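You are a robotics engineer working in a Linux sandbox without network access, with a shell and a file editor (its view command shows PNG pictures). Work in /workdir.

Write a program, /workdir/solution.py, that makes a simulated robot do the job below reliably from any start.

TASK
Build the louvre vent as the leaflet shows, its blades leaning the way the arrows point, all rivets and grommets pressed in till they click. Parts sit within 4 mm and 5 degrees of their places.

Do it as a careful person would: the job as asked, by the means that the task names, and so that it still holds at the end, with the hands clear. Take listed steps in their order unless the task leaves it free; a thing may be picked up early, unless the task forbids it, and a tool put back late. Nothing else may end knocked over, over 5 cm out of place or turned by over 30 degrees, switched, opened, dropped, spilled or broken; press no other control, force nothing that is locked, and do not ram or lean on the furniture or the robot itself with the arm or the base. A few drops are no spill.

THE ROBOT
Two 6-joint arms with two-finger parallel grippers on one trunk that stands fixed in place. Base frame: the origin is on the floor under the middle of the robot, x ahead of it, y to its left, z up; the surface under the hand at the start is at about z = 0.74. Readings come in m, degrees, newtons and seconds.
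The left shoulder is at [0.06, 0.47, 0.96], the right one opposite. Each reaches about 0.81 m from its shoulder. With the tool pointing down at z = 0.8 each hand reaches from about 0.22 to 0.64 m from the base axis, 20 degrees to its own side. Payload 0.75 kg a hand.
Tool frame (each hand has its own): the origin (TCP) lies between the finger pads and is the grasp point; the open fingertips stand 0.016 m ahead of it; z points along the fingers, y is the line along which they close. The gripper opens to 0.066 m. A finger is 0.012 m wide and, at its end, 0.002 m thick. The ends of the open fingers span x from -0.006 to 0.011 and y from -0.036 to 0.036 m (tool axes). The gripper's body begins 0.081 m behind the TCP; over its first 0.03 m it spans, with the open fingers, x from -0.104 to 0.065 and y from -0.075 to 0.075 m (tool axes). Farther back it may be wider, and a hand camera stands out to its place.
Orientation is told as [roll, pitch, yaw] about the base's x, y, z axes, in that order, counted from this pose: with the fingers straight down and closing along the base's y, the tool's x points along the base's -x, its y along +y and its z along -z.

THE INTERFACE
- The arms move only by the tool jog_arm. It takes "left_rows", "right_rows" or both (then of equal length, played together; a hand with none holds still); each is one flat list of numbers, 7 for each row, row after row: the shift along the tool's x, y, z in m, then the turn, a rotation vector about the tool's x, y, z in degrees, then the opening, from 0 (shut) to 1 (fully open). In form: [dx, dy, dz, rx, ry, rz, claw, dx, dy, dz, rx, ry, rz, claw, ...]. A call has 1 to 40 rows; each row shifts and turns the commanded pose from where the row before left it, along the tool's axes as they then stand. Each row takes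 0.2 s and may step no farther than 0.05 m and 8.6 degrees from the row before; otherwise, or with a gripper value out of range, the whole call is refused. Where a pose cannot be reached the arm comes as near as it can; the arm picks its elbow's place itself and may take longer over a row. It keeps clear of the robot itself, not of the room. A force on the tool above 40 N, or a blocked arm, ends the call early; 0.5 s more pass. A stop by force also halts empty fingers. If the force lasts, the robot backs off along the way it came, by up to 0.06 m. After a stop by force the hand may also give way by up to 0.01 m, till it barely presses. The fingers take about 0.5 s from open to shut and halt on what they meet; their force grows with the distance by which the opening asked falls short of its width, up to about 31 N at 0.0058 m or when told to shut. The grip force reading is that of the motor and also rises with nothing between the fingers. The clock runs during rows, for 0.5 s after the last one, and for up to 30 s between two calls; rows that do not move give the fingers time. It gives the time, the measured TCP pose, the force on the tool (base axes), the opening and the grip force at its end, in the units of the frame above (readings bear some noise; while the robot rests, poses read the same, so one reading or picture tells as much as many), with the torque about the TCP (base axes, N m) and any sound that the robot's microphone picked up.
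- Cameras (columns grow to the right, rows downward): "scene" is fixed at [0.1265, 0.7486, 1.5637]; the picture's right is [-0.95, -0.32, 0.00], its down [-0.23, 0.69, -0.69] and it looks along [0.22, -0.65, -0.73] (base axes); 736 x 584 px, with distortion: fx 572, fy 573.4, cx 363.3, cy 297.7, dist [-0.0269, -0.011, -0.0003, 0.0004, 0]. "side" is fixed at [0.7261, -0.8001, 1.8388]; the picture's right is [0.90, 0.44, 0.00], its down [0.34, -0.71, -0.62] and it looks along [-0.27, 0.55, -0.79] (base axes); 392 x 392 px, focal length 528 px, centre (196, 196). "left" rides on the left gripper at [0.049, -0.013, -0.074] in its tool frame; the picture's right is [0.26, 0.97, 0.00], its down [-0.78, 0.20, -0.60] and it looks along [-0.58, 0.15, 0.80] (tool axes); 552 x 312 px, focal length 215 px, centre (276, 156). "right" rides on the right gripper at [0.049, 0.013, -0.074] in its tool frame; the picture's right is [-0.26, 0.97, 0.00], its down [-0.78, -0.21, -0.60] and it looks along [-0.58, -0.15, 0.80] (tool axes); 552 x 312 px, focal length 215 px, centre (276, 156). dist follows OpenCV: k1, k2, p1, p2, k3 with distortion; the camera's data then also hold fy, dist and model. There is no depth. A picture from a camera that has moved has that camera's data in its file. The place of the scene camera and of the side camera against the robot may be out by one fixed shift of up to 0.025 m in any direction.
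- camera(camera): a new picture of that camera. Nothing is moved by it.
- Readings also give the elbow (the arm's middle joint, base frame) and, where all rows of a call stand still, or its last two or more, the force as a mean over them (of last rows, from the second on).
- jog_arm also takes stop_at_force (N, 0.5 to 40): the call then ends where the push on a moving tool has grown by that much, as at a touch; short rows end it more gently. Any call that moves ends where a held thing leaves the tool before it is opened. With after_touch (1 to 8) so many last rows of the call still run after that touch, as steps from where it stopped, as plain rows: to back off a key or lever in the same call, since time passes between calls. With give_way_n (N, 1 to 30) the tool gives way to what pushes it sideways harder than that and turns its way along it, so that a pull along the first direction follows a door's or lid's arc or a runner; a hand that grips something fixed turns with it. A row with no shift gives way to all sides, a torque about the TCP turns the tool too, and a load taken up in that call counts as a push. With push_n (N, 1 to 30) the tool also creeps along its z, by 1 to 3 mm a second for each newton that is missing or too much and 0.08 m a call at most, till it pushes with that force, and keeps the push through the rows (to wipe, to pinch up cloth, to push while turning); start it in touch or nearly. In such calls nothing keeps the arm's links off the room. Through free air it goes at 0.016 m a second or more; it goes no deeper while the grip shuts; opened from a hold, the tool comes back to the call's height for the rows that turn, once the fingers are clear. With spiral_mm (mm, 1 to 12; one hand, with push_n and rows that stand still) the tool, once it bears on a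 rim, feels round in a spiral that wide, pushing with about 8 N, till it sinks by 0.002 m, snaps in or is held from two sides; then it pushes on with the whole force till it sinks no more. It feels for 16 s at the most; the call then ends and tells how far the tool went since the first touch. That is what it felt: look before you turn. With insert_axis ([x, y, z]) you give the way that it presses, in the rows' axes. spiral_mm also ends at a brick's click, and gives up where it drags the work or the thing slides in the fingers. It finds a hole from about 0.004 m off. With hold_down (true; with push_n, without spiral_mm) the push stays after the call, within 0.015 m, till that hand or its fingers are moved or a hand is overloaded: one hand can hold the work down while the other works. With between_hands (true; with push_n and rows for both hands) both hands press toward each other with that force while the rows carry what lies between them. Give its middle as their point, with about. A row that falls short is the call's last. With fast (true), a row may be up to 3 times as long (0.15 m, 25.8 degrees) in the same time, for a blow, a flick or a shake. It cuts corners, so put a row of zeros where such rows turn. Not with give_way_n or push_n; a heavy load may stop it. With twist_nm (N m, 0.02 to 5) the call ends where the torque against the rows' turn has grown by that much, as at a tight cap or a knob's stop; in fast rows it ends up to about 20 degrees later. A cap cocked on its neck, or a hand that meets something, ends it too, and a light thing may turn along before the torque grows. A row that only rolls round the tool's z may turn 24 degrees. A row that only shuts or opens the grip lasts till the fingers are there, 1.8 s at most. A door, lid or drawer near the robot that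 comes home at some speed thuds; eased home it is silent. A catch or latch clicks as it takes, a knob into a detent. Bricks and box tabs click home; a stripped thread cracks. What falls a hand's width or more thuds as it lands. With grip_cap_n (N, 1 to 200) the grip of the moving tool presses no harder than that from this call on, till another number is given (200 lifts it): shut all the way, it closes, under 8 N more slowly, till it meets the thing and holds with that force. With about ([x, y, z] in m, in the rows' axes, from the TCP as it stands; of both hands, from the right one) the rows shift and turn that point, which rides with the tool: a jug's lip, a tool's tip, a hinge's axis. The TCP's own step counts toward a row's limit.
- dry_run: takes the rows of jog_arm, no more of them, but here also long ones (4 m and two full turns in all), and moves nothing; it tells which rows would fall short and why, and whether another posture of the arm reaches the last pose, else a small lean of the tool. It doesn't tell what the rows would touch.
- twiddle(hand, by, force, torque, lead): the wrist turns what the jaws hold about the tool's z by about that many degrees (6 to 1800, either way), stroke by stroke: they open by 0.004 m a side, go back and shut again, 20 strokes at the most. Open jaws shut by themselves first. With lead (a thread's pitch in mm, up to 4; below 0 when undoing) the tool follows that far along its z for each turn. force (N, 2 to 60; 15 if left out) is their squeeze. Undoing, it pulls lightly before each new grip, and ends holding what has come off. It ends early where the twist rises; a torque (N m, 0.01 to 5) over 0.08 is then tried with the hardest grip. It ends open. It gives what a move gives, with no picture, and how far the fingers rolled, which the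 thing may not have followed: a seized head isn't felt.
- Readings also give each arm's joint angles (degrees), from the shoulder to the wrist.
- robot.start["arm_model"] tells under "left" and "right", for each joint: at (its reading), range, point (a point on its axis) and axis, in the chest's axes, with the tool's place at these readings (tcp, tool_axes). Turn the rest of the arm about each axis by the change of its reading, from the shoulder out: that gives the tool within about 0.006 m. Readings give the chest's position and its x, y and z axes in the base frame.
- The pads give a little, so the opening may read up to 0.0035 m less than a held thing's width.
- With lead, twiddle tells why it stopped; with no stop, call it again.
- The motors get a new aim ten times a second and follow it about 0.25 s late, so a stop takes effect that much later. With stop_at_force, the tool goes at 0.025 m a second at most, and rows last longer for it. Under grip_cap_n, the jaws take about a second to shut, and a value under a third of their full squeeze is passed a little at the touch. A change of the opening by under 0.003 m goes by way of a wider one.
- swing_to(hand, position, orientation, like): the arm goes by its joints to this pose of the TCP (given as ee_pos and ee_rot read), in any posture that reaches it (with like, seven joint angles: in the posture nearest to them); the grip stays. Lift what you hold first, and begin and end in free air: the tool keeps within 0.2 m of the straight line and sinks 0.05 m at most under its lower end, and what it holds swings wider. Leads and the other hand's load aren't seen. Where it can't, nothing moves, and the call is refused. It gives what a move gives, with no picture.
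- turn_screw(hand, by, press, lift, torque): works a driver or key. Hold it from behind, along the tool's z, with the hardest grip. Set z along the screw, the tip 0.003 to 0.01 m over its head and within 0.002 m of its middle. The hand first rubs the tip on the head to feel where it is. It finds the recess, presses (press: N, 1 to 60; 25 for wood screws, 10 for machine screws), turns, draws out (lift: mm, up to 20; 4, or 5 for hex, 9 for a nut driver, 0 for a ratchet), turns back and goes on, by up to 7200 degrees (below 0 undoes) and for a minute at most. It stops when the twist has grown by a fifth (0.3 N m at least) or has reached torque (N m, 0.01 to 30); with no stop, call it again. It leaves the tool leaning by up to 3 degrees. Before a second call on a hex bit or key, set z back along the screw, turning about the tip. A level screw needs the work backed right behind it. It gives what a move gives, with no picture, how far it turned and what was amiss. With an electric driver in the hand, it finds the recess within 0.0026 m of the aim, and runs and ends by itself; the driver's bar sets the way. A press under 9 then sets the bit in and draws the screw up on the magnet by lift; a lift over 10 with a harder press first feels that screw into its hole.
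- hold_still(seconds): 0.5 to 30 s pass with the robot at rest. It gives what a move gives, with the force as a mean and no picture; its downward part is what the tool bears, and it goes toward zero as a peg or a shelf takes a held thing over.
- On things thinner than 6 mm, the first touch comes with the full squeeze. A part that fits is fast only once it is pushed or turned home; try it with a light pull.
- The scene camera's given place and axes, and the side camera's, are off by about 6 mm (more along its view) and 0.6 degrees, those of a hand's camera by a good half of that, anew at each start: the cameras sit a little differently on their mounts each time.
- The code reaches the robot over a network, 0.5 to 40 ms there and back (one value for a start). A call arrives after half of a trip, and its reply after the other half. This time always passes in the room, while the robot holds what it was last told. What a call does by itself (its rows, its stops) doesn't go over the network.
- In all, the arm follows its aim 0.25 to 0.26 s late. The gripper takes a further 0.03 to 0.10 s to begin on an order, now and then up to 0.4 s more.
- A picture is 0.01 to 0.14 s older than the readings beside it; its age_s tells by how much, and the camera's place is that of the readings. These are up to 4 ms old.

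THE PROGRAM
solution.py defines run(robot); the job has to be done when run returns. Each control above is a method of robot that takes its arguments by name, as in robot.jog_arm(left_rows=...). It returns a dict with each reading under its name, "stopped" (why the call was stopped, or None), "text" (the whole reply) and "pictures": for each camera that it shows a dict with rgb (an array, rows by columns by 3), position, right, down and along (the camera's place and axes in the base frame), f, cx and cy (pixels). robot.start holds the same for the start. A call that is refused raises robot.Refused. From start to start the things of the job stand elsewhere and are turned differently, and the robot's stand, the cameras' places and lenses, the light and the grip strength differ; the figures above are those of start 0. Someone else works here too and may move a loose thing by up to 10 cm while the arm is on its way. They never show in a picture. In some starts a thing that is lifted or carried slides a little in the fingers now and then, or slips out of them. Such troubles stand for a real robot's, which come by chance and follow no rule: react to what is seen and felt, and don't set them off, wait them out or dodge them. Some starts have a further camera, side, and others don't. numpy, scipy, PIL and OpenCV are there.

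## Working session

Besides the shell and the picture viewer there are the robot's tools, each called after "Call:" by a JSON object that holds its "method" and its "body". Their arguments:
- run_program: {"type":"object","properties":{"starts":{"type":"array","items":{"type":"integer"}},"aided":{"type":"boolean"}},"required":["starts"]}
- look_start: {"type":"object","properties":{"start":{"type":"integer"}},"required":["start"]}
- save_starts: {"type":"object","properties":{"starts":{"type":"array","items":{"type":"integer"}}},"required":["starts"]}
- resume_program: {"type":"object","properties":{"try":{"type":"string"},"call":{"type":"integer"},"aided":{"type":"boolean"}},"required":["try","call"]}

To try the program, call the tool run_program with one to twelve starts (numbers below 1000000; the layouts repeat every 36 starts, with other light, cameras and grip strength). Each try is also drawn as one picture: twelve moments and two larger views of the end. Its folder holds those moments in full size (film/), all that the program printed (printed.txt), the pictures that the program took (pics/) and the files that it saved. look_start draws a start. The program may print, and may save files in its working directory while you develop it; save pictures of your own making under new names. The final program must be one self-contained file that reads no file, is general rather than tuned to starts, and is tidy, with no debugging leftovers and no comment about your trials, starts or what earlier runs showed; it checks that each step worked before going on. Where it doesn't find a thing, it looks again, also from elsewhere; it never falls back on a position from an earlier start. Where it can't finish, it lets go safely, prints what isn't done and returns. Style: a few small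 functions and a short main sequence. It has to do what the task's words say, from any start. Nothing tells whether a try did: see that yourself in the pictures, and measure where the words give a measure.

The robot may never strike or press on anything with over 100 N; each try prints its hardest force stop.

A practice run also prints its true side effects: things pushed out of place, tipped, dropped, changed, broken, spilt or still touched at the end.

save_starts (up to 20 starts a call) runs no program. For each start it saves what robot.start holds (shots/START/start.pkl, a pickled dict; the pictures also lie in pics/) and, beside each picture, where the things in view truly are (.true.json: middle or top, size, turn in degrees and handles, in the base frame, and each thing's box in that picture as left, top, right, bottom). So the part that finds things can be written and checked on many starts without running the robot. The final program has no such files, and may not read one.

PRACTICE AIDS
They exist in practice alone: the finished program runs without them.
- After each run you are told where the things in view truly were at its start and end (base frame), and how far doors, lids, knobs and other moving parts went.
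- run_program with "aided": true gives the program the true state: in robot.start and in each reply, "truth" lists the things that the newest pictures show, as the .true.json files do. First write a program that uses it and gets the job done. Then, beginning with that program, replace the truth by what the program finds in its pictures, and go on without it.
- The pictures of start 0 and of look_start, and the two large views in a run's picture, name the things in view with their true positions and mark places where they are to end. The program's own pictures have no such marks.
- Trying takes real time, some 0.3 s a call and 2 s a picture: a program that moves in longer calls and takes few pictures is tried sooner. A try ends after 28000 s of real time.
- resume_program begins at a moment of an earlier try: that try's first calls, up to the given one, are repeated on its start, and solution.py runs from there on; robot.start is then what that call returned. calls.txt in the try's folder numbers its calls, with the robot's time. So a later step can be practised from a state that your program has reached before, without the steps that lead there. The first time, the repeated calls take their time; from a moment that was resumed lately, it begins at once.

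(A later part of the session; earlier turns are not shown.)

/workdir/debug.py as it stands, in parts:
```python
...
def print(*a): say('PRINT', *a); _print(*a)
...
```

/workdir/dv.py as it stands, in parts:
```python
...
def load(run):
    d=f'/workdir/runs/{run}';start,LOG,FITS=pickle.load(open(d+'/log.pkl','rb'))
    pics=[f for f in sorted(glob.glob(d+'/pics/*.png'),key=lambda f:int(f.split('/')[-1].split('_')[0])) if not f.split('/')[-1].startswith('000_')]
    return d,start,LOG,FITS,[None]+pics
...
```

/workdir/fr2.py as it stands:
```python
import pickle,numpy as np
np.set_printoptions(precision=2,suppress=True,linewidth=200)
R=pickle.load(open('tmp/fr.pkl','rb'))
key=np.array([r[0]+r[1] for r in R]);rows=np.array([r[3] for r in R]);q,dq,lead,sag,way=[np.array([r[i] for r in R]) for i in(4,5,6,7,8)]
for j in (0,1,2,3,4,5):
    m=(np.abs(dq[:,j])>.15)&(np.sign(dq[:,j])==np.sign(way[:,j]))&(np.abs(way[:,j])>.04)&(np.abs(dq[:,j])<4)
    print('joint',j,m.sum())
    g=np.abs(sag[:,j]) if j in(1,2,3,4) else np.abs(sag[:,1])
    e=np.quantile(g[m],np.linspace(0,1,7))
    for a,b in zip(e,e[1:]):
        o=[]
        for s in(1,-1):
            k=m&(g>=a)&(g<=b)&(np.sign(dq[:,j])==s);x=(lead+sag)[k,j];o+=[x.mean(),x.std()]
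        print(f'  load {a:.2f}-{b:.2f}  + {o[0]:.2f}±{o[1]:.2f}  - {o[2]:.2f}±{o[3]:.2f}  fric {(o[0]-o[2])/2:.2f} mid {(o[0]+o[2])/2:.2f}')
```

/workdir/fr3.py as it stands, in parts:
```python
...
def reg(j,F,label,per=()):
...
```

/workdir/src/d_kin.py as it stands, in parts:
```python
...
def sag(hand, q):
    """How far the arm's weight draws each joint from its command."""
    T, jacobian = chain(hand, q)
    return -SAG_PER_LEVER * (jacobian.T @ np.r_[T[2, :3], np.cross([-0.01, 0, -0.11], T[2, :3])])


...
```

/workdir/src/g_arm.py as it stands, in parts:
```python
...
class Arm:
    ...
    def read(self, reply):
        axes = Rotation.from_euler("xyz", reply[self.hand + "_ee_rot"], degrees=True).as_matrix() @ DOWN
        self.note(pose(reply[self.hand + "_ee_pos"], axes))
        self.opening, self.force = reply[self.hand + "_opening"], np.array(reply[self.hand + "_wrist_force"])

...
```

```bash
cd /workdir && export OMP_NUM_THREADS=1 OPENBLAS_NUM_THREADS=1; cat > fr4.py <<'EOF'
exec(open('fr3.py').read().split('for j in(1,2)')[0])
N=np.array([r[2] for r in R])
for j in(0,1,2,3,4,5):
    s=S[:,j];g=np.abs(sag[:,j]);F=dict(one=one,s=s,g=g,sg=s*g,sv=s*np.minimum(np.abs(dq[:,j]),2))
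    m,r,c=reg(j,F,'',(one,));K,n,x,ss,QQ=key[m],N[m],q[m][:,j],s[m],q[m];D=[]
    for a in range(len(r)):
        for b in range(a+1,min(a+12,len(r))):
            if K[a]==K[b]: D.append((abs(x[a]-x[b]),r[a]-r[b],ss[a]==ss[b],np.abs(QQ[a]-QQ[b]).max()))
    D=np.array(D);e=[0,.2,.4,.7,1,1.5,2,3,4,6,10,20,90]
    for same in(1,0): print('  same dir',same,' '.join(f'{b}:{1.48*np.median(np.abs(D[k,1])):.2f}' for a,b in zip(e,e[1:]) for k in[(D[:,0]>=a)&(D[:,0]<b)&(D[:,2]==same)&((D[:,3]<8)|(a>=4))] if k.sum()>15))
EOF
python3 fr4.py
```

```text
0  rms 0.146 mad 0.130 one=-0.03 s=0.14 g=0.00 sg=0.00 sv=0.00 per [np.float64(0.11)]
  same dir 1 0.2:0.12 0.4:0.16 0.7:0.16 1:0.14 1.5:0.14 2:0.16 3:0.12 4:0.14 6:0.17 10:0.16 20:0.18 90:0.19
  same dir 0 0.2:0.14 0.4:0.18 0.7:0.19 1:0.18 1.5:0.13 2:0.16 3:0.14 4:0.19 6:0.16 10:0.16 20:0.17 90:0.18
1  rms 0.236 mad 0.214 one=0.02 s=0.55 g=-0.15 sg=0.50 sv=-0.01 per [np.float64(0.17)]
  same dir 1 0.2:0.17 0.4:0.20 0.7:0.26 1:0.21 1.5:0.22 2:0.21 3:0.20 4:0.21 6:0.23 10:0.23 20:0.26 90:0.30
  same dir 0 0.2:0.23 0.4:0.24 0.7:0.28 1:0.31 1.5:0.29 2:0.25 3:0.25 4:0.24 6:0.26 10:0.26 20:0.28 90:0.31
2  rms 0.333 mad 0.281 one=-0.05 s=0.43 g=0.31 sg=0.01 sv=-0.08 per [np.float64(0.2)]
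  same dir 1 0.2:0.22 0.4:0.26 0.7:0.29 1:0.28 1.5:0.33 2:0.35 3:0.36 4:0.34 6:0.31 10:0.31 20:0.32 90:0.37
  same dir 0 0.2:0.27 0.4:0.29 0.7:0.31 1:0.36 1.5:0.36 2:0.43 3:0.41 4:0.42 6:0.34 10:0.31 20:0.35 90:0.38
3  rms 0.265 mad 0.210 one=0.03 s=0.06 g=-0.06 sg=0.15 sv=0.01 per [np.float64(0.1)]
  same dir 1 0.2:0.18 0.4:0.23 0.7:0.27 1:0.26 1.5:0.25 2:0.28 3:0.30 4:0.31 6:0.22 10:0.25 20:0.31 90:0.40
  same dir 0 0.2:0.20 0.4:0.24 0.7:0.29 1:0.30 1.5:0.33 2:0.31 3:0.33 4:0.34 6:0.26 10:0.26 20:0.31 90:0.40
4  rms 0.275 mad 0.241 one=-0.03 s=0.18 g=-0.04 sg=-0.47 sv=0.04 per [np.float64(0.17)]
  same dir 1 0.2:0.20 0.4:0.25 0.7:0.33 1:0.30 1.5:0.25 2:0.27 3:0.26 4:0.29 6:0.28 10:0.30 20:0.30 90:0.33
  same dir 0 0.2:0.23 0.4:0.26 0.7:0.38 1:0.34 1.5:0.31 2:0.29 3:0.29 4:0.27 6:0.31 10:0.31 20:0.32 90:0.35
5  rms 0.343 mad 0.279 one=-0.03 s=0.17 g=0.00 sg=0.00 sv=-0.00 per [np.float64(0.12)]
  same dir 1 0.2:0.21 0.4:0.29 0.7:0.35 1:0.40 1.5:0.36 2:0.38 3:0.39 4:0.40 6:0.37 10:0.32 20:0.35 90:0.45
  same dir 0 0.2:0.27 0.4:0.28 0.7:0.37 1:0.42 1.5:0.41 2:0.38 3:0.41 4:0.40 6:0.40 10:0.36 20:0.38 90:0.48
```

```bash
cd /workdir && export OMP_NUM_THREADS=1 OPENBLAS_NUM_THREADS=1; python3 - <<'EOF'
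import pickle
start,LOG,FITS=pickle.load(open('runs/016_start41/log.pkl','rb'))
for n,(nm,k,r) in enumerate(LOG,1):
    if 376<=n<=441 and nm=='jog_arm':
        h='left' if 'left_rows' in k else 'right';print(n,h[0],r['t'],r[h+'_ee_pos'],r[h+'_ee_rot'],r[h+'_wrist_force'])
EOF
for s in 37 45 48 51 52 53 59 60 68 69; do grep "next_move.*\(grommet\|rivet\).* \(10\|12\). *\] final\|^thumb\|heard\|^sits.*\(grommet\|rivet\)" runs/016_start$s/log.txt | awk '/next_move/{printf " | %s", substr($6,1,1)} /^thumb/{printf " T"} /heard/{printf " %s", $NF}'; echo; done
```

```text
377 l 672.0 [0.2565, 0.1577, 0.8716] [2.9, 9.9, -4.6] [0.9, -1.3, -0.1]
379 l 677.4 [0.2403, 0.1387, 1.0148] [2.8, 9.0, -1.8] [-0.3, -0.2, -0.1]
381 l 684.3 [0.3485, 0.427, 0.9772] [8.1, -10.7, -15.5] [-0.5, 0.8, 0.0]
382 r 691.0 [0.2873, -0.0984, 0.8502] [3.7, -8.4, 85.1] [-1.4, -2.1, -2.0]
384 r 694.6 [0.2746, -0.0935, 0.8528] [3.6, -8.8, 86.7] [3.7, 2.8, -0.6]
386 r 698.8 [0.2353, -0.1072, 0.8812] [3.4, -9.2, 91.0] [2.1, 2.3, -0.2]
388 r 704.4 [0.3434, -0.2527, 0.8507] [3.3, -8.5, 63.5] [0.7, 0.0, -2.3]
390 r 722.9 [0.3359, -0.235, 0.8471] [1.8, -5.6, 3.9] [-1.0, 0.5, -1.9]
392 r 729.9 [0.3353, -0.4132, 0.9829] [2.1, -8.8, 6.9] [1.4, 0.0, 2.3]
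393 l 737.0 [0.4339, 0.0803, 0.8534] [4.5, -12.2, -19.8] [1.5, -1.9, -0.5]
395 l 751.5 [0.4336, 0.0957, 0.8284] [5.3, -5.5, -80.6] [-1.6, 2.4, 0.7]
397 l 760.2 [0.3481, 0.4257, 0.9805] [7.6, -10.7, -15.7] [3.3, 0.1, -0.2]
398 r 766.8 [0.251, -0.1521, 0.8515] [3.3, -8.8, 85.1] [2.2, 2.4, -0.2]
400 r 775.5 [0.3339, -0.413, 0.9819] [2.2, -9.1, 6.7] [0.9, 0.5, 0.0]
401 l 782.6 [0.2321, -0.0155, 1.0205] [1.5, 8.5, -0.4] [-3.3, 7.5, -3.5]
403 l 790.8 [0.3485, 0.4259, 0.9798] [7.8, -10.6, -15.4] [0.6, -0.8, -0.5]
404 r 796.1 [0.2779, -0.254, 0.8512] [3.3, -8.5, 70.9] [-2.1, -1.6, -1.2]
406 r 814.6 [0.274, -0.2391, 0.8483] [1.4, -5.6, 10.2] [-0.7, -0.9, -0.7]
408 r 820.2 [0.2463, -0.2615, 0.8791] [2.9, -9.1, 75.1] [1.3, 0.0, -1.6]
410 r 839.6 [0.2409, -0.2398, 0.8478] [1.2, -5.3, 14.8] [0.8, 1.6, -1.9]
412 r 847.6 [0.3343, -0.4135, 0.9825] [2.0, -8.7, 6.9] [-0.2, 1.0, -0.2]
413 l 854.6 [0.4353, 0.0841, 0.8524] [4.4, -12.2, -19.6] [1.7, -2.0, 1.0]
415 l 869.3 [0.4363, 0.0945, 0.8266] [5.3, -5.7, -80.6] [-4.7, 4.2, -0.7]
417 l 877.9 [0.3488, 0.4279, 0.9793] [7.5, -10.8, -15.7] [2.5, -0.8, 0.8]
418 r 884.9 [0.2738, -0.0952, 0.8545] [3.4, -9.0, 86.8] [-1.2, -2.3, -0.5]
420 r 890.9 [0.513, -0.1133, 0.8621] [3.9, -9.7, 66.2] [-0.9, -0.6, -0.5]
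422 r 900.6 [0.497, -0.0924, 0.8544] [2.9, -5.5, 7.1] [0.4, 0.6, 0.8]
424 r 908.8 [0.2474, -0.3847, 0.8512] [3.0, -9.1, 50.4] [1.4, -0.4, -2.6]
426 r 927.0 [0.247, -0.3743, 0.8424] [1.1, -5.3, -11.2] [1.0, 0.9, -3.6]
428 r 933.3 [0.3337, -0.4154, 0.9819] [2.0, -8.8, 7.2] [-1.6, 0.2, -2.0]
429 l 937.8 [0.2326, 0.3077, 1.0179] [4.6, 10.2, -2.1] [0.3, -0.1, -0.3]
431 l 944.5 [0.2312, 0.0387, 0.8756] [4.4, -11.8, -41.8] [-1.8, 4.9, -1.4]
433 l 958.0 [0.2367, 0.0601, 0.888] [5.0, -5.2, -103.7] [0.7, -2.2, -2.2]
435 l 963.8 [0.2606, 0.0382, 0.8517] [4.1, -11.7, -39.5] [-0.7, 5.9, 0.1]
437 l 974.3 [0.2726, 0.0701, 0.8171] [4.6, -19.5, -100.8] [1.5, -2.2, -0.2]
439 l 983.3 [0.1816, 0.2619, 0.8588] [5.0, -8.6, -67.2] [-0.4, -1.5, 2.4]
440 l 984.4 [0.1815, 0.2622, 0.858] [5.0, -8.5, -67.2] [-0.6, 1.0, 2.7]
441 l 986.1 [0.1846, 0.2639, 0.8887] [5.6, -9.2, -66.8] [0.0, 1.1, -0.4]
 | g snap | g T snap | g snap | g snap T T | r T snap | r snap | r snap | r snap
 | g snap | g snap | g snap | g snap | r snap | r snap | r snap | r snap
 | g snap pop T snap | g snap | g snap pop T snap | g snap pop T snap
 | g snap | g snap | g snap | g snap | r snap | r snap | r snap | r snap
 | g snap | g snap | g snap | g snap pop T snap | r snap | r snap | r snap | r snap
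 | g snap | g T snap | g snap | g snap pop T snap | r T
 | g snap | g snap | g snap | g snap | r snap | r snap | r snap | r snap pop T snap
 | g snap | g snap | g snap | g snap T | r snap | r snap | r snap | r snap
 | g snap | g snap | g T snap | g snap | r snap | r snap | r snap | r snap
 | g snap | g snap pop T snap | g snap | g T snap | r T snap | r snap | r snap | r snap
```

```bash
cd /workdir && ls && wc -l src/*.py && cat src/g_arm.py
```

```text
P.pkl
arm0.py
ba0.pkl
ba0.py
ba1.py
blk.sh
body.py
build.py
cams34.pkl
cl.py
crop.py
debug.py
dev.py
dims.py
dv.py
ed.py
fake.py
fing.py
fr.py
fr2.py
fr3.py
fr4.py
geo.py
jq.py
kin.py
lg.sh
loc6.pkl
model0.py
mont.py
offl.py
pics
replay.py
runs
sh.py
shots
show.py
snapid.py
solution.py
src
start0
summ.py
t.py
t1.py
t10.py
t11.py
t12.py
t13.py
t14.py
t15.py
t16.py
t17.py
t18.py
t19.py
t2.py
t20.py
t21.py
t22.py
t23.py
t24.py
t25.py
t26.py
t27.py
t28.py
t29.py
t3.py
t30.py
t4.py
t5.py
t6.py
t7.py
t8.py
t9.py
tmp
tr.py
truth.py
v34
zoom.py
   77 src/a_geom.py
  170 src/c_match.py
   86 src/d_kin.py
  135 src/e_shapes.py
  172 src/f_belief.py
  163 src/g_arm.py
  118 src/h_cell.py
  162 src/i_find.py
  381 src/j_hold.py
  106 src/k_main.py
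 1570 total


# ---------------------------------------------------------------- moving an arm

class Trouble(Exception):
    """A step did not go as it should."""


def raised(T, mm):
    return shift(z=mm * MM) @ T


class Arm:
    def __init__(self, cell, hand):
        self.cell, self.hand, self.side = cell, hand, 1 if hand == "left" else -1
        self.claw, self.parked, self.adrift = 1.0, False, True
        self.q = self.held = self.undo = self.view = None
        self.bias, self.friction = np.zeros(6), FRICTION
        self.offsets = Guess(cell.belief, np.zeros(6), np.diag((np.array([1.2, 0.6, 0.8, 3, 1.5, 1.8]) * DEG) ** 2))
        self.flex = Guess(cell.belief, np.zeros(6), doubt_of(0.8, 0.2))
        self.mount = Guess(cell.belief, MOUNTS[hand], doubt_of(3, 0.35))
        self.read(cell.robot.start)
        self.aim = chain(hand, self.q)[0]

    def other(self):
        return self.cell.arms[self.hand == "left"]

    def read(self, reply):
        axes = Rotation.from_euler("xyz", reply[self.hand + "_ee_rot"], degrees=True).as_matrix() @ DOWN
        self.note(pose(reply[self.hand + "_ee_pos"], axes))
        self.opening, self.force = reply[self.hand + "_opening"], np.array(reply[self.hand + "_wrist_force"])

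    def note(self, T):
        """Takes a reading of the tool's pose. What was learnt of the arm's flex fades as its posture changes."""
        q = joints_for(self.hand, T)
        keep = 1 if self.q is None else np.exp(-np.abs(q - self.q) @ [2, 2, 1.5, 1, 1, 0.7])
        self.q, self.flex.value = q, self.flex.value * keep
        self.flex.fade(keep, (1 - keep ** 2) * doubt_of(0.7, 0.2) + (1 - keep) ** 3 * doubt_of(2.5, 0.5))

    def pose(self, q=None):
        """Where the tool truly is when the joints read q."""
        return chain(self.hand, (self.q if q is None else q) + self.offsets.value)[0] @ nudge(self.flex.value)

    def eye(self):
        return self.pose() @ self.mount.value

    def joints(self, T):
        return joints_for(self.hand, T @ inv(nudge(self.flex.value))) - self.offsets.value

    def margin(self, T):
        """Degrees that the joints have to spare at this pose."""
        q = self.joints(T)
        return np.minimum(q - LOWEST, HIGHEST - q).min() / DEG

    def room(self, T, opening=None, ignore=()):
        """The gap in mm between the hand, with what it holds, and everything else."""
        points = hand_points(self.opening if opening is None else opening)
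        if self.held and self.held not in ignore:
            points = np.r_[points, carry(self.held.place.value, self.held.shape.surface())]
        return self.cell.clearance(carry(T, points), ignore) / MM

    def command(self, q):
        return chain(self.hand, np.clip(q - sag(self.hand, q), LOWEST - 4 * DEG, HIGHEST + 3.7 * DEG))[0]

    def swing(self, q):
        """Goes to these joint readings through free air, and so makes the commanded pose known."""
        T = self.command(q)
        self.cell.call("swing_to", hand=self.hand, position=T[:3, 3].tolist(), like=np.insert(q / DEG, 2, 0).tolist(),
                       orientation=Rotation.from_matrix(T[:3, :3] @ DOWN).as_euler("xyz", degrees=True).tolist())
        self.aim, self.adrift = T, False

    def send(self, aims):
        """Plays commanded poses, one a row."""
        rows = []
        for T in aims:
            step = gap(self.aim, T)
            for left in range(int(max(np.linalg.norm(step[:3]) / 0.047, np.linalg.norm(step[3:]) / DEG / 8.4)) + 1, 0, -1):
                step = gap(self.aim, T) / left
                rows.append([*step[:3], *step[3:] / DEG, self.claw])
                self.aim = self.aim @ nudge(step)
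        for first in range(0, len(rows), 40):
            reply = self.cell.call("jog_arm", **{self.hand + "_rows": np.ravel(rows[first:first + 40]).tolist()})
            if reply["stopped"] or "short by" in reply["text"]:
                self.aim, self.adrift = chain(self.hand, self.q)[0], True
                raise Trouble(f"the {self.hand} arm was stopped")

    def follow(self, path, push=None):
        """Runs through joint readings, leading each joint by its friction and by what the push (N) needs.

        Without a push the way is free, so the arm learns its friction from where it ends, and then rests."""
        T, jacobian = chain(self.hand, self.q)
        effort = 0 if push is None else jacobian[:3].T @ (push @ T[:3, :3]) / STIFFNESS
        ways = np.clip((np.diff([self.q, *path], axis=0) + effort) / (0.05 * DEG), -1, 1)
        aims = [self.command(q + effort + self.bias + self.friction * way) for q, way in zip(path, ways)]
        self.send(aims + [aims[-1]] + (push is None) * [aims[-1], self.command(path[-1] + self.bias)])
        if push is None:
            miss = np.clip(path[-1] - self.q, -0.4 * DEG, 0.4 * DEG) * [0.25, 0.3, 0.25, 0.1, 0.2, 0.1]
            self.bias = np.clip(self.bias + miss, -0.7 * DEG, 0.7 * DEG)
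            self.friction = np.clip(self.friction + miss * ways[-1], 0.5 * FRICTION, 1.5 * FRICTION)

    def line(self, start, end, speed):
        way = gap(start, end)
        count = int(max(np.linalg.norm(way[:3]), np.linalg.norm(way[3:]) / 4) / (0.2 * speed)) + 1
        return [np.clip(self.joints(start @ nudge(way * share)), LOWEST - 3 * DEG, HIGHEST + 2 * DEG) for share in np.arange(1, count + 1) / count]

    def glide(self, T, speed=0.06, push=None):
        self.follow(self.line(self.pose(), T, speed), push)

    def relax(self):
        self.send([self.command(self.q + self.bias)])

    def error(self, T):
        """How far the fingertips are from a pose, in mm; the height counts less."""
        way = carry(T, FINGERTIP) - carry(self.pose(), FINGERTIP)
        return max(np.linalg.norm(way * [1, 1, 0.6]), 0.07 * np.linalg.norm(gap(self.pose(), T)[3:])) / MM

    def settle(self, T, within, tries=6):
        """Corrects the pose in free air till it is within so many mm."""
        for attempt in range(tries):
            if self.error(T) < within * (1 + attempt / 8):
                break
            self.glide(T)
            if self.force[2] > 20:
                self.glide(raised(self.pose(), 10))
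                raise Trouble(f"the {self.hand} hand met something")

    def move(self, T):
        """Goes up, across and down to a pose, as low as is safe."""
        start = self.pose()
        for height in max(start[2, 3], T[2, 3]) + np.arange(0, 0.2, 0.02):
            ends = [shift(z=height - end[2, 3]) @ end for end in (start, T)]
            first, last = [np.clip(self.joints(end), LOWEST, HIGHEST) for end in ends]
            count = int(np.abs((last - first) / DEG / [3, 3, 5, 7, 7, 7.5]).max() * 1.2) + 1
            across = [first + (last - first) * share for share in np.interp(np.arange(1, count + 1) / count, (0, 0.15, 0.85, 1), (0, 0.08, 0.92, 1))]
            if all(self.room(self.pose(q)) > 15 for q in across):
                break
        if self.adrift:
            self.glide(ends[0])
            self.swing(first)
        self.bias = self.bias * [0, 0.7, 0.3, 0, 0, 0]
        self.follow(self.line(self.pose(), ends[0], 0.1) + across + self.line(ends[1], T, 0.1))

    def park(self):
        if not self.parked:
            self.move(hand_pose((0.34, self.side * 0.42, 0.98), -self.side * 10, 10))
        self.parked = True

    def travel(self, T):
        self.other().park()
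        self.parked = False
        self.move(T)

    def grip(self, width):
        self.claw = float(np.clip(width * MM / FULL_OPENING, 0, 1))
        self.send([self.aim] * 3)

    def look(self, *things):
        """Takes a picture and finds the camera's place by the fixed things. Tells how well these things are seen."""
        self.view = View(self)
        self.view.locate()
        for landmark in self.cell.landmarks[2:]:
            landmark in things or self.view.sees(landmark)
        return min([self.view.sees(thing, (self.flex, doubt_of(3, 0.5)), (thing.place, doubt_of(1.5, 0.5))) for thing in things], default=0)
```

```bash
cd /workdir && cat src/a_geom.py src/d_kin.py src/e_shapes.py
```

```text
import itertools
from collections import Counter, namedtuple

import cv2
import numpy as np
from scipy.spatial.transform import Rotation

MM = 1e-3
DEG = np.pi / 180
X, Y, Z = np.eye(3)
SIGNS = list(itertools.product((-1, 1), repeat=2))


# ---------------------------------------------------------------- poses

def unit(v):
    return np.asarray(v, float) / np.linalg.norm(v)


def turn(vector):
    return Rotation.from_rotvec(vector).as_matrix()


def pose(place=(0, 0, 0), axes=np.eye(3)):
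    T = np.eye(4)
    T[:3, :3], T[:3, 3] = axes, place
    return T


def shift(x=0.0, y=0.0, z=0.0):
    return pose((x, y, z))


def spin(axis, degrees):
    return pose(axes=turn(np.asarray(axis) * degrees * DEG))


def inv(T):
    return pose(-T[:3, :3].T @ T[:3, 3], T[:3, :3].T)


def carry(T, points):
    return np.asarray(points) @ T[:3, :3].T + T[:3, 3]


def nudge(twist):
    """The pose made of a shift and a rotation vector."""
    return pose(twist[:3], turn(twist[3:]))


def gap(A, B):
    """The shift and rotation vector that lead from pose A to pose B, in A's axes."""
    D = inv(A) @ B
    return np.r_[D[:3, 3], Rotation.from_matrix(D[:3, :3]).as_rotvec()]


def adjoint(T):
    """Takes a small twist from the frame T into the frame that T is given in."""
    R = T[:3, :3]
    return np.block([[R, np.cross(T[:3, 3], R.T).T], [np.zeros((3, 3)), R]])


def moved_doubt(T, doubt):
    return adjoint(T) @ doubt @ adjoint(T).T


def doubt_of(mm, degrees):
    """A pose's covariance from its spreads along and about the axes."""
    return np.diag(np.r_[np.ones(3) * mm * MM, np.ones(3) * degrees * DEG] ** 2)


def heading(v):
    return np.arctan2(v[1], v[0]) / DEG


def wrap(degrees, period=360):
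    return (degrees + period / 2) % period - period / 2


# ---------------------------------------------------------------- the arm's geometry

SHOULDERS = {"left": np.array([0.06, 0.47, 0.96]), "right": np.array([0.06, -0.47, 0.96])}
UPPER, FORE, HAND, BEND = 0.30585, 0.3, 0.2, 11.227 * DEG
DOWN = np.diag([-1.0, 1.0, -1.0])
LOWEST, HIGHEST = np.array([[-100, -70, 22, -110, 14, -170], [100, 66, 160, 110, 120, 170]]) * DEG
FRICTION = np.array([0.13, 1.0, 0.4, 0.12, 0.22, 0.25]) * DEG
STIFFNESS = np.array([145, 350, 330, 70, 300, 40])
SAG_PER_LEVER = np.array([0, 2.6, 1.4, 8, 2, 0]) * DEG
MOUNTS = {"left": nudge(np.r_[np.array([48.63, -12.87, -73.52]) * MM, np.array([-31.18, -23.98, 72.41]) * DEG]),
          "right": nudge(np.r_[np.array([48.58, 12.83, -74.2]) * MM, np.array([-25.67, -33.38, 100.76]) * DEG])}
FULL_OPENING, FINGERTIP = 66.2 * MM, np.array([3.7, 0, 15]) * MM
BODY_POINTS = MM * np.array([point for spans in (((-20, 0, 20), np.linspace(-75, 75, 13), (-65, -85)),
                                                 ((35, 50, 65), np.linspace(-25, 25, 5), (-64, -85)),
                                                 (range(-104, -30, 14), np.linspace(-25, 25, 5), (-85, -125)),
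                                                 ((-50, 50), (-45, 0, 45), (-170, -200, -235))) for point in itertools.product(*spans)])


def chain(hand, q):
    """The tool's pose at the joint angles q, and how it moves (in its own axes) with each joint."""
    side = 1 if hand == "right" else -1
    T, joints = pose(SHOULDERS[hand]), []
    for axis, angle, length in zip((side * Z, Y, Y, side * Z, Y, side * Z), q + [0, BEND, -BEND, 0, 0, 0], (0, UPPER, FORE, 0, HAND, 0)):
        joints.append((T[:3, 3], T[:3, :3] @ axis))
        T = T @ pose(axes=turn(axis * angle)) @ shift(z=length)
    places, axes = np.array(joints).transpose(1, 0, 2)
    return T, np.c_[np.cross(axes, T[:3, 3] - places) @ T[:3, :3], axes @ T[:3, :3]].T


def joints_for(hand, T):
    """The elbow-up joint angles for a tool pose; the arm is straight if the pose is too far."""
    side = 1 if hand == "right" else -1
    wrist = carry(T, -HAND * Z) - SHOULDERS[hand]
    elbow = np.arccos(np.clip((wrist @ wrist - UPPER ** 2 - FORE ** 2) / (2 * UPPER * FORE), -1, 1))
    waist = np.arctan2(wrist[1], wrist[0])
    shoulder = np.arctan2(np.hypot(*wrist[:2]), wrist[2]) - np.arctan2(FORE * np.sin(elbow), UPPER + FORE * np.cos(elbow))
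    W = (turn(waist * Z) @ turn((shoulder + elbow) * Y)).T @ T[:3, :3]
    roll, pitch, twist = np.arctan2(W[1, 2], W[0, 2]), np.arccos(np.clip(W[2, 2], -1, 1)), np.arctan2(W[2, 1], -W[2, 0])
    return np.array([side * waist, shoulder - BEND, elbow + BEND, side * roll, pitch, side * twist])


def hand_pose(place, yaw=0, lean=0, toward=0):
    """Fingers down and turned by yaw, then leaning by so many degrees so that they point to the heading toward."""
    across = np.array([np.sin(toward * DEG), -np.cos(toward * DEG), 0])
    return pose(place, turn(across * lean * DEG) @ turn(Z * yaw * DEG) @ DOWN)


def sag(hand, q):
    """How far the arm's weight draws each joint from its command."""
    T, jacobian = chain(hand, q)
    return -SAG_PER_LEVER * (jacobian.T @ np.r_[T[2, :3], np.cross([-0.01, 0, -0.11], T[2, :3])])


def finger_corners(opening, side):
    """One finger's cross sections, from the tip to its root."""
    sections = ((15, -1.2, 8.6, 0, 2), (0, -6.5, 11.5, 1.5, 10), (-20, -14, 16, 3.6, 20.5),
                (-42, -21.7, 20.5, 5.8, 32), (-52, -24, 30, 7, 38), (-62, -25, 30, 7, 38))
    return np.array([[(x * MM, side * (opening / 2 + y * MM), z * MM) for x in section[:2] for y in section[2:]] for z, *section in sections])


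def hand_points(opening):
    """Points on the fingers, the gripper's body, its cameras and the wrist."""
    fingers = np.array([finger_corners(opening, side) for side in (-1, 1)])
    between = [fingers[:, :-1] + np.diff(fingers, axis=1) * share for share in np.arange(4) / 4]
    return np.r_[np.reshape(between, (-1, 3)), BODY_POINTS]


def finger_outline(opening):
    """The edges of both fingers, as the hand's camera sees them when they are open."""
    outline = Shape()
    for side in (-1, 1):
        for line in (((-17.4, 4.5, -30), (-1.2, 0, 15), (8.6, 0, 15)), ((8.6, 1.9, 15), (15.8, 16.9, -20)),
                     ((-7.7, 4.5, -30), (2, 2.1, -2.1), (8, 4.5, -30))):
            outline.path([(x, side * (opening / MM / 2 + y), z) for x, y, z in line], piece=4)
    return outline.edges


def finger_mask(mount, opening):
    mask = np.zeros(SIZE[::-1], np.uint8)
    for side in (-1, 1):
        pixels = project(carry(inv(mount), finger_corners(opening, side)))
        for pair in zip(pixels, pixels[1:]):
            cv2.fillConvexPoly(mask, cv2.convexHull(np.concatenate(pair).round().astype(np.int32)), 1)
    return cv2.dilate(mask, np.ones((5, 5), np.uint8)) > 0


# ---------------------------------------------------------------- the kit's shapes (mm; x away from the robot, z up from each foot)

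TABLE, PLATE, FOOT, RIM, SLOT_LEAN = -12, 14, 10, 62, 36.5


def at(x, y, z):
    return shift(x * MM, y * MM, z * MM)


def robot_shape():
    """The robot's platform with the arms' feet and the space between them, in the base frame."""
    robot = Shape().solid((-200, 190), (-650, 650), (760, 840)).solid((-200, 110), (-560, 560), (840, 960))
    for s in (-1, 1):
        robot.solid((-40, 150), (s * 380, s * 560), (840, 1000))
    return robot


def hand_shape():
    """A nearly shut hand with its cameras and its wrist, in the tool's frame."""
    hand = Shape().solid((-8, 12), (-15, 15), (15, -5)).solid((-16, 17), (-27, 27), (-5, -25)).solid((-25, 30), (-46, 46), (-25, -63))
    hand.solid((-20, 20), (-75, 75), (-63, -85)).solid((20, 65), (-25, 25), (-63, -85))
    return hand.solid((-104, -20), (-25, 25), (-85, -125)).solid((-35, 35), (-40, 40), (-85, -235))


def table_shape():
    """The table, the leaflet that leans on it and room for whatever else lies there, round the board's first place."""
    table = Shape().solid((-270, 500), (-900, 900), (-50, TABLE))
    heights = (TABLE, -4, 8, 26, 60, 100, 150, 200, 250, 310)
    for low, high in zip(heights, heights[1:]):
        table.solid((177 + 0.58 * low, 450), (-310, 150), (TABLE, high))
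    return table.solid((200, 450), (-900, 900), (TABLE, 50)).solid((-270, 500), (-900, -415), (TABLE, 40))


def board_shape():
    board = Shape().block((-245, 124), (-399, 399), (TABLE, 0))
    board.block((-225, -130), (166.7, 381), (0, PLATE))
    for k in range(4):
        board.ring(-150, 189.9 + 55 * k, PLATE, 3.3).ring(-205, 189.9 + 55 * k, PLATE, 4.4)
    for s in (-1, 1):
        board.block((-230, -135), (s * 47.8, s * 61.8), (0, 14)).block((-235, -50), (-285 + s * 62.3, -285 + s * 76.8), (0, 14))
    for s, t in SIGNS:
        board.path([(s * x, t * y, 7.7) for x, y in ((64, 139), (64, 150.7), (98, 150.7), (98, 113.6), (86.5, 113.6))])
        board.solid((s * 64, s * 98), (t * 139, t * 150.7), (0, 7.7)).solid((s * 86.5, s * 98), (t * 113.6, t * 150.7), (0, 7.7))
    return board


def housing_shape():
    """With its arrows pointing to -x."""
    housing = Shape().rect((-103.4, 103.4), (-94.8, 94.8), RIM).rect((-81.4, 81.4), (-91.5, 91.5), RIM)
    housing.rect((-67.8, 67.8), (-77.4, 77.4), FOOT).rect((-67.8, 67.8), (-77.4, 77.4), 7)
    for s in (-1, 1):
        housing.solid((s * 81.4, s * 84.5), (-94.8, 94.8), (0, RIM)).solid((-84.5, 84.5), (s * 91.5, s * 94.8), (0, RIM))
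        housing.solid((s * 81.4, s * 103.4), (-94.8, 94.8), (59, RIM)).solid((-85.6, 85.6), (s * 91.5, s * 138.2), (0, FOOT))
        housing.solid((s * 67.8, s * 81.4), (-91.5, 91.5), (7, FOOT)).solid((-81.4, 81.4), (s * 77.4, s * 91.5), (7, FOOT))
        housing.rect((-85.6, 85.6), (s * 94.8, s * 138.2), FOOT).rect((-24.8, 24.8), (s * 106.1, s * 129.6), FOOT)
        arrow = ((21.5, 0), (2, 9.3), (2, 3.2), (-21.3, 3.2), (-21.3, -3.2), (2, -3.2), (2, -9.3))
        housing.path([(-x, s * 117.9 + y, FOOT) for x, y in arrow], closed=True)
        housing.path([(s * 84.5, -94.8, 0), (s * 84.5, 94.8, 0)])
    for s, t in SIGNS:
        housing.ring(s * 55, t * 122, FOOT, 4.3).ring(s * 94, t * 62, RIM, 2.9).path([(s * 84.5, t * 94.8, FOOT), (s * 84.5, t * 94.8, 59)])
    return housing


def comb_shape():
    """Lengthwise along y, with the tops of its slots leaning to -y."""
    outline, slope = [(-77.5, 0), (-80.7, 3), (-80.7, 46.2)], np.tan(SLOT_LEAN * DEG)
    for y in -71.4 + 23.95 * np.arange(6):
        outline += [(y, 46.2), (y + 27.6 * slope, 18.6), (y + 27.6 * slope + 4, 18.6), (y + 6, 43.5), (y + 6, 46.2)]
    outline += [(80.7, 46.2), (80.7, 3), (77.5, 0)]
    comb = Shape().solid((-5.3, 5.3), (-80.7, 80.7), (0, 46.2))
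    for x in (-5.3, 5.3):
        comb.path([(x, y, z) for y, z in outline], closed=True)
    for y in [y for y, z in outline if z > 46]:
        comb.path([(-5.3, y, 46.2), (5.3, y, 46.2)])
    return comb


def blade_shape():
    """Lengthwise along y, standing on the edge that has the ears."""
    blade = Shape().solid((-1.3, 1.3), (-90, 90), (0, 30.5)).solid((-1.3, 1.3), (-72, 72), (0, 46.3))
    half = [(90, 0), (90, 30.5), (72, 30.5), (72, 46.3)]
    for x in (-1.3, 1.3):
        blade.path([(x, y, z) for y, z in half] + [(x, -y, z) for y, z in half[::-1]], closed=True)
    return blade


def screen_shape():
    screen = Shape().rect((-76.5, 76.5), (-90.2, 90.2), 3).solid((-76.5, 76.5), (-90.2, 90.2), (0, 3))
    for s in (-1, 1):
        screen.rect((-66, 66), (s * 6.6, s * 79.5), 3)
    return screen.block((-19.5, 19.5), (-5.6, 5.6), (3, 17.5))


def frame_shape():
    frame = Shape().block((78.5, 82.6), (-37.3, 37.3), (12, 36))
    frame.rect((-106, 106), (-98, 98), 12).rect((-106, 106), (-98, 98), 0.7).rect((-78.2, 78.2), (-74, 74), 12).rect((-78.2, 78.2), (-74, 74), 9.7)
    for s in (-1, 1):
        frame.solid((s * 78.2, s * 106), (-98, 98), (9.7, 12)).solid((-106, 106), (s * 74, s * 98), (9.7, 12))
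        frame.solid((-106, 106), (s * 96, s * 98), (0.7, 12)).solid((s * 104, s * 106), (-98, 98), (0.7, 12))
    for s, t in SIGNS:
        frame.ring(s * 93.7, t * 61.7, 12, 3.5)
    return frame


class Pin(Shape):
    """A round head with a bevelled top on a tapered stem; its origin lies under the head."""

    def __init__(self, radius, height, bevel, stem_radius, stem, bore=0):
        super().__init__()
        self.radius, self.height, self.stem, self.bore = radius, height, stem, bore
        self.profiles = (((radius, 0), (radius, height - bevel[1]), (radius - bevel[0], height)),
                         ((stem_radius - 0.8, -stem), (stem_radius, 1.5 - stem), (stem_radius, 0)))
        for r, zs in ((radius, (0, height)), (stem_radius, (-stem, 0))):
            self.solid((-0.85 * r, 0.85 * r), (-0.85 * r, 0.85 * r), zs)

    def outline(self, eye):
        """The rims and flanks that show from this place."""
        outline, facing, away, up = Shape(), np.arctan2(eye[1], eye[0]), np.hypot(*eye[:2]) / MM, eye[2] / MM
        for profile in self.profiles:
            flanks = [np.arccos(np.clip((r + (R - r) / (H - h) * (up - h)) / away, -1, 1)) for (r, h), (R, H) in zip(profile, profile[1:])]
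            halves = [np.pi * (up < profile[0][1]), *flanks, np.pi * (up > profile[-1][1])]
            for (r, z), half in zip(profile, np.maximum(halves[:-1], halves[1:])):
                angles = facing + np.linspace(-half, half, int(half * np.sqrt(r)) + 3)
                outline.path(np.c_[1.02 * r * np.cos(angles), 1.02 * r * np.sin(angles), z + 0 * angles])
            for ends, half, side in [(profile[k:k + 2], flanks[k], side) for k in (0, 1) for side in (-1, 1) if 0 < flanks[k] < np.pi]:
                outline.path([(r * np.cos(facing + side * half), r * np.sin(facing + side * half), z) for r, z in ends], piece=4)
        if self.bore and up > self.height:
            outline.ring(0, 0, self.height, self.bore)
        middles = outline.edges.mean(1)
        rays = middles[:, None] + np.linspace(0.5, 25, 30)[:, None] * MM * unit(eye)
        inside = (np.hypot(rays[..., 0], rays[..., 1]) < self.radius * MM) & (np.abs(rays[..., 2] / MM - self.height / 2) < self.height / 2)
        on_stem = (middles[:, 2] < 1e-6) & (np.hypot(*middles.T[:2]) < 0.7 * self.radius * MM)
        return outline.edges[~(inside.any(1) & on_stem)]
```

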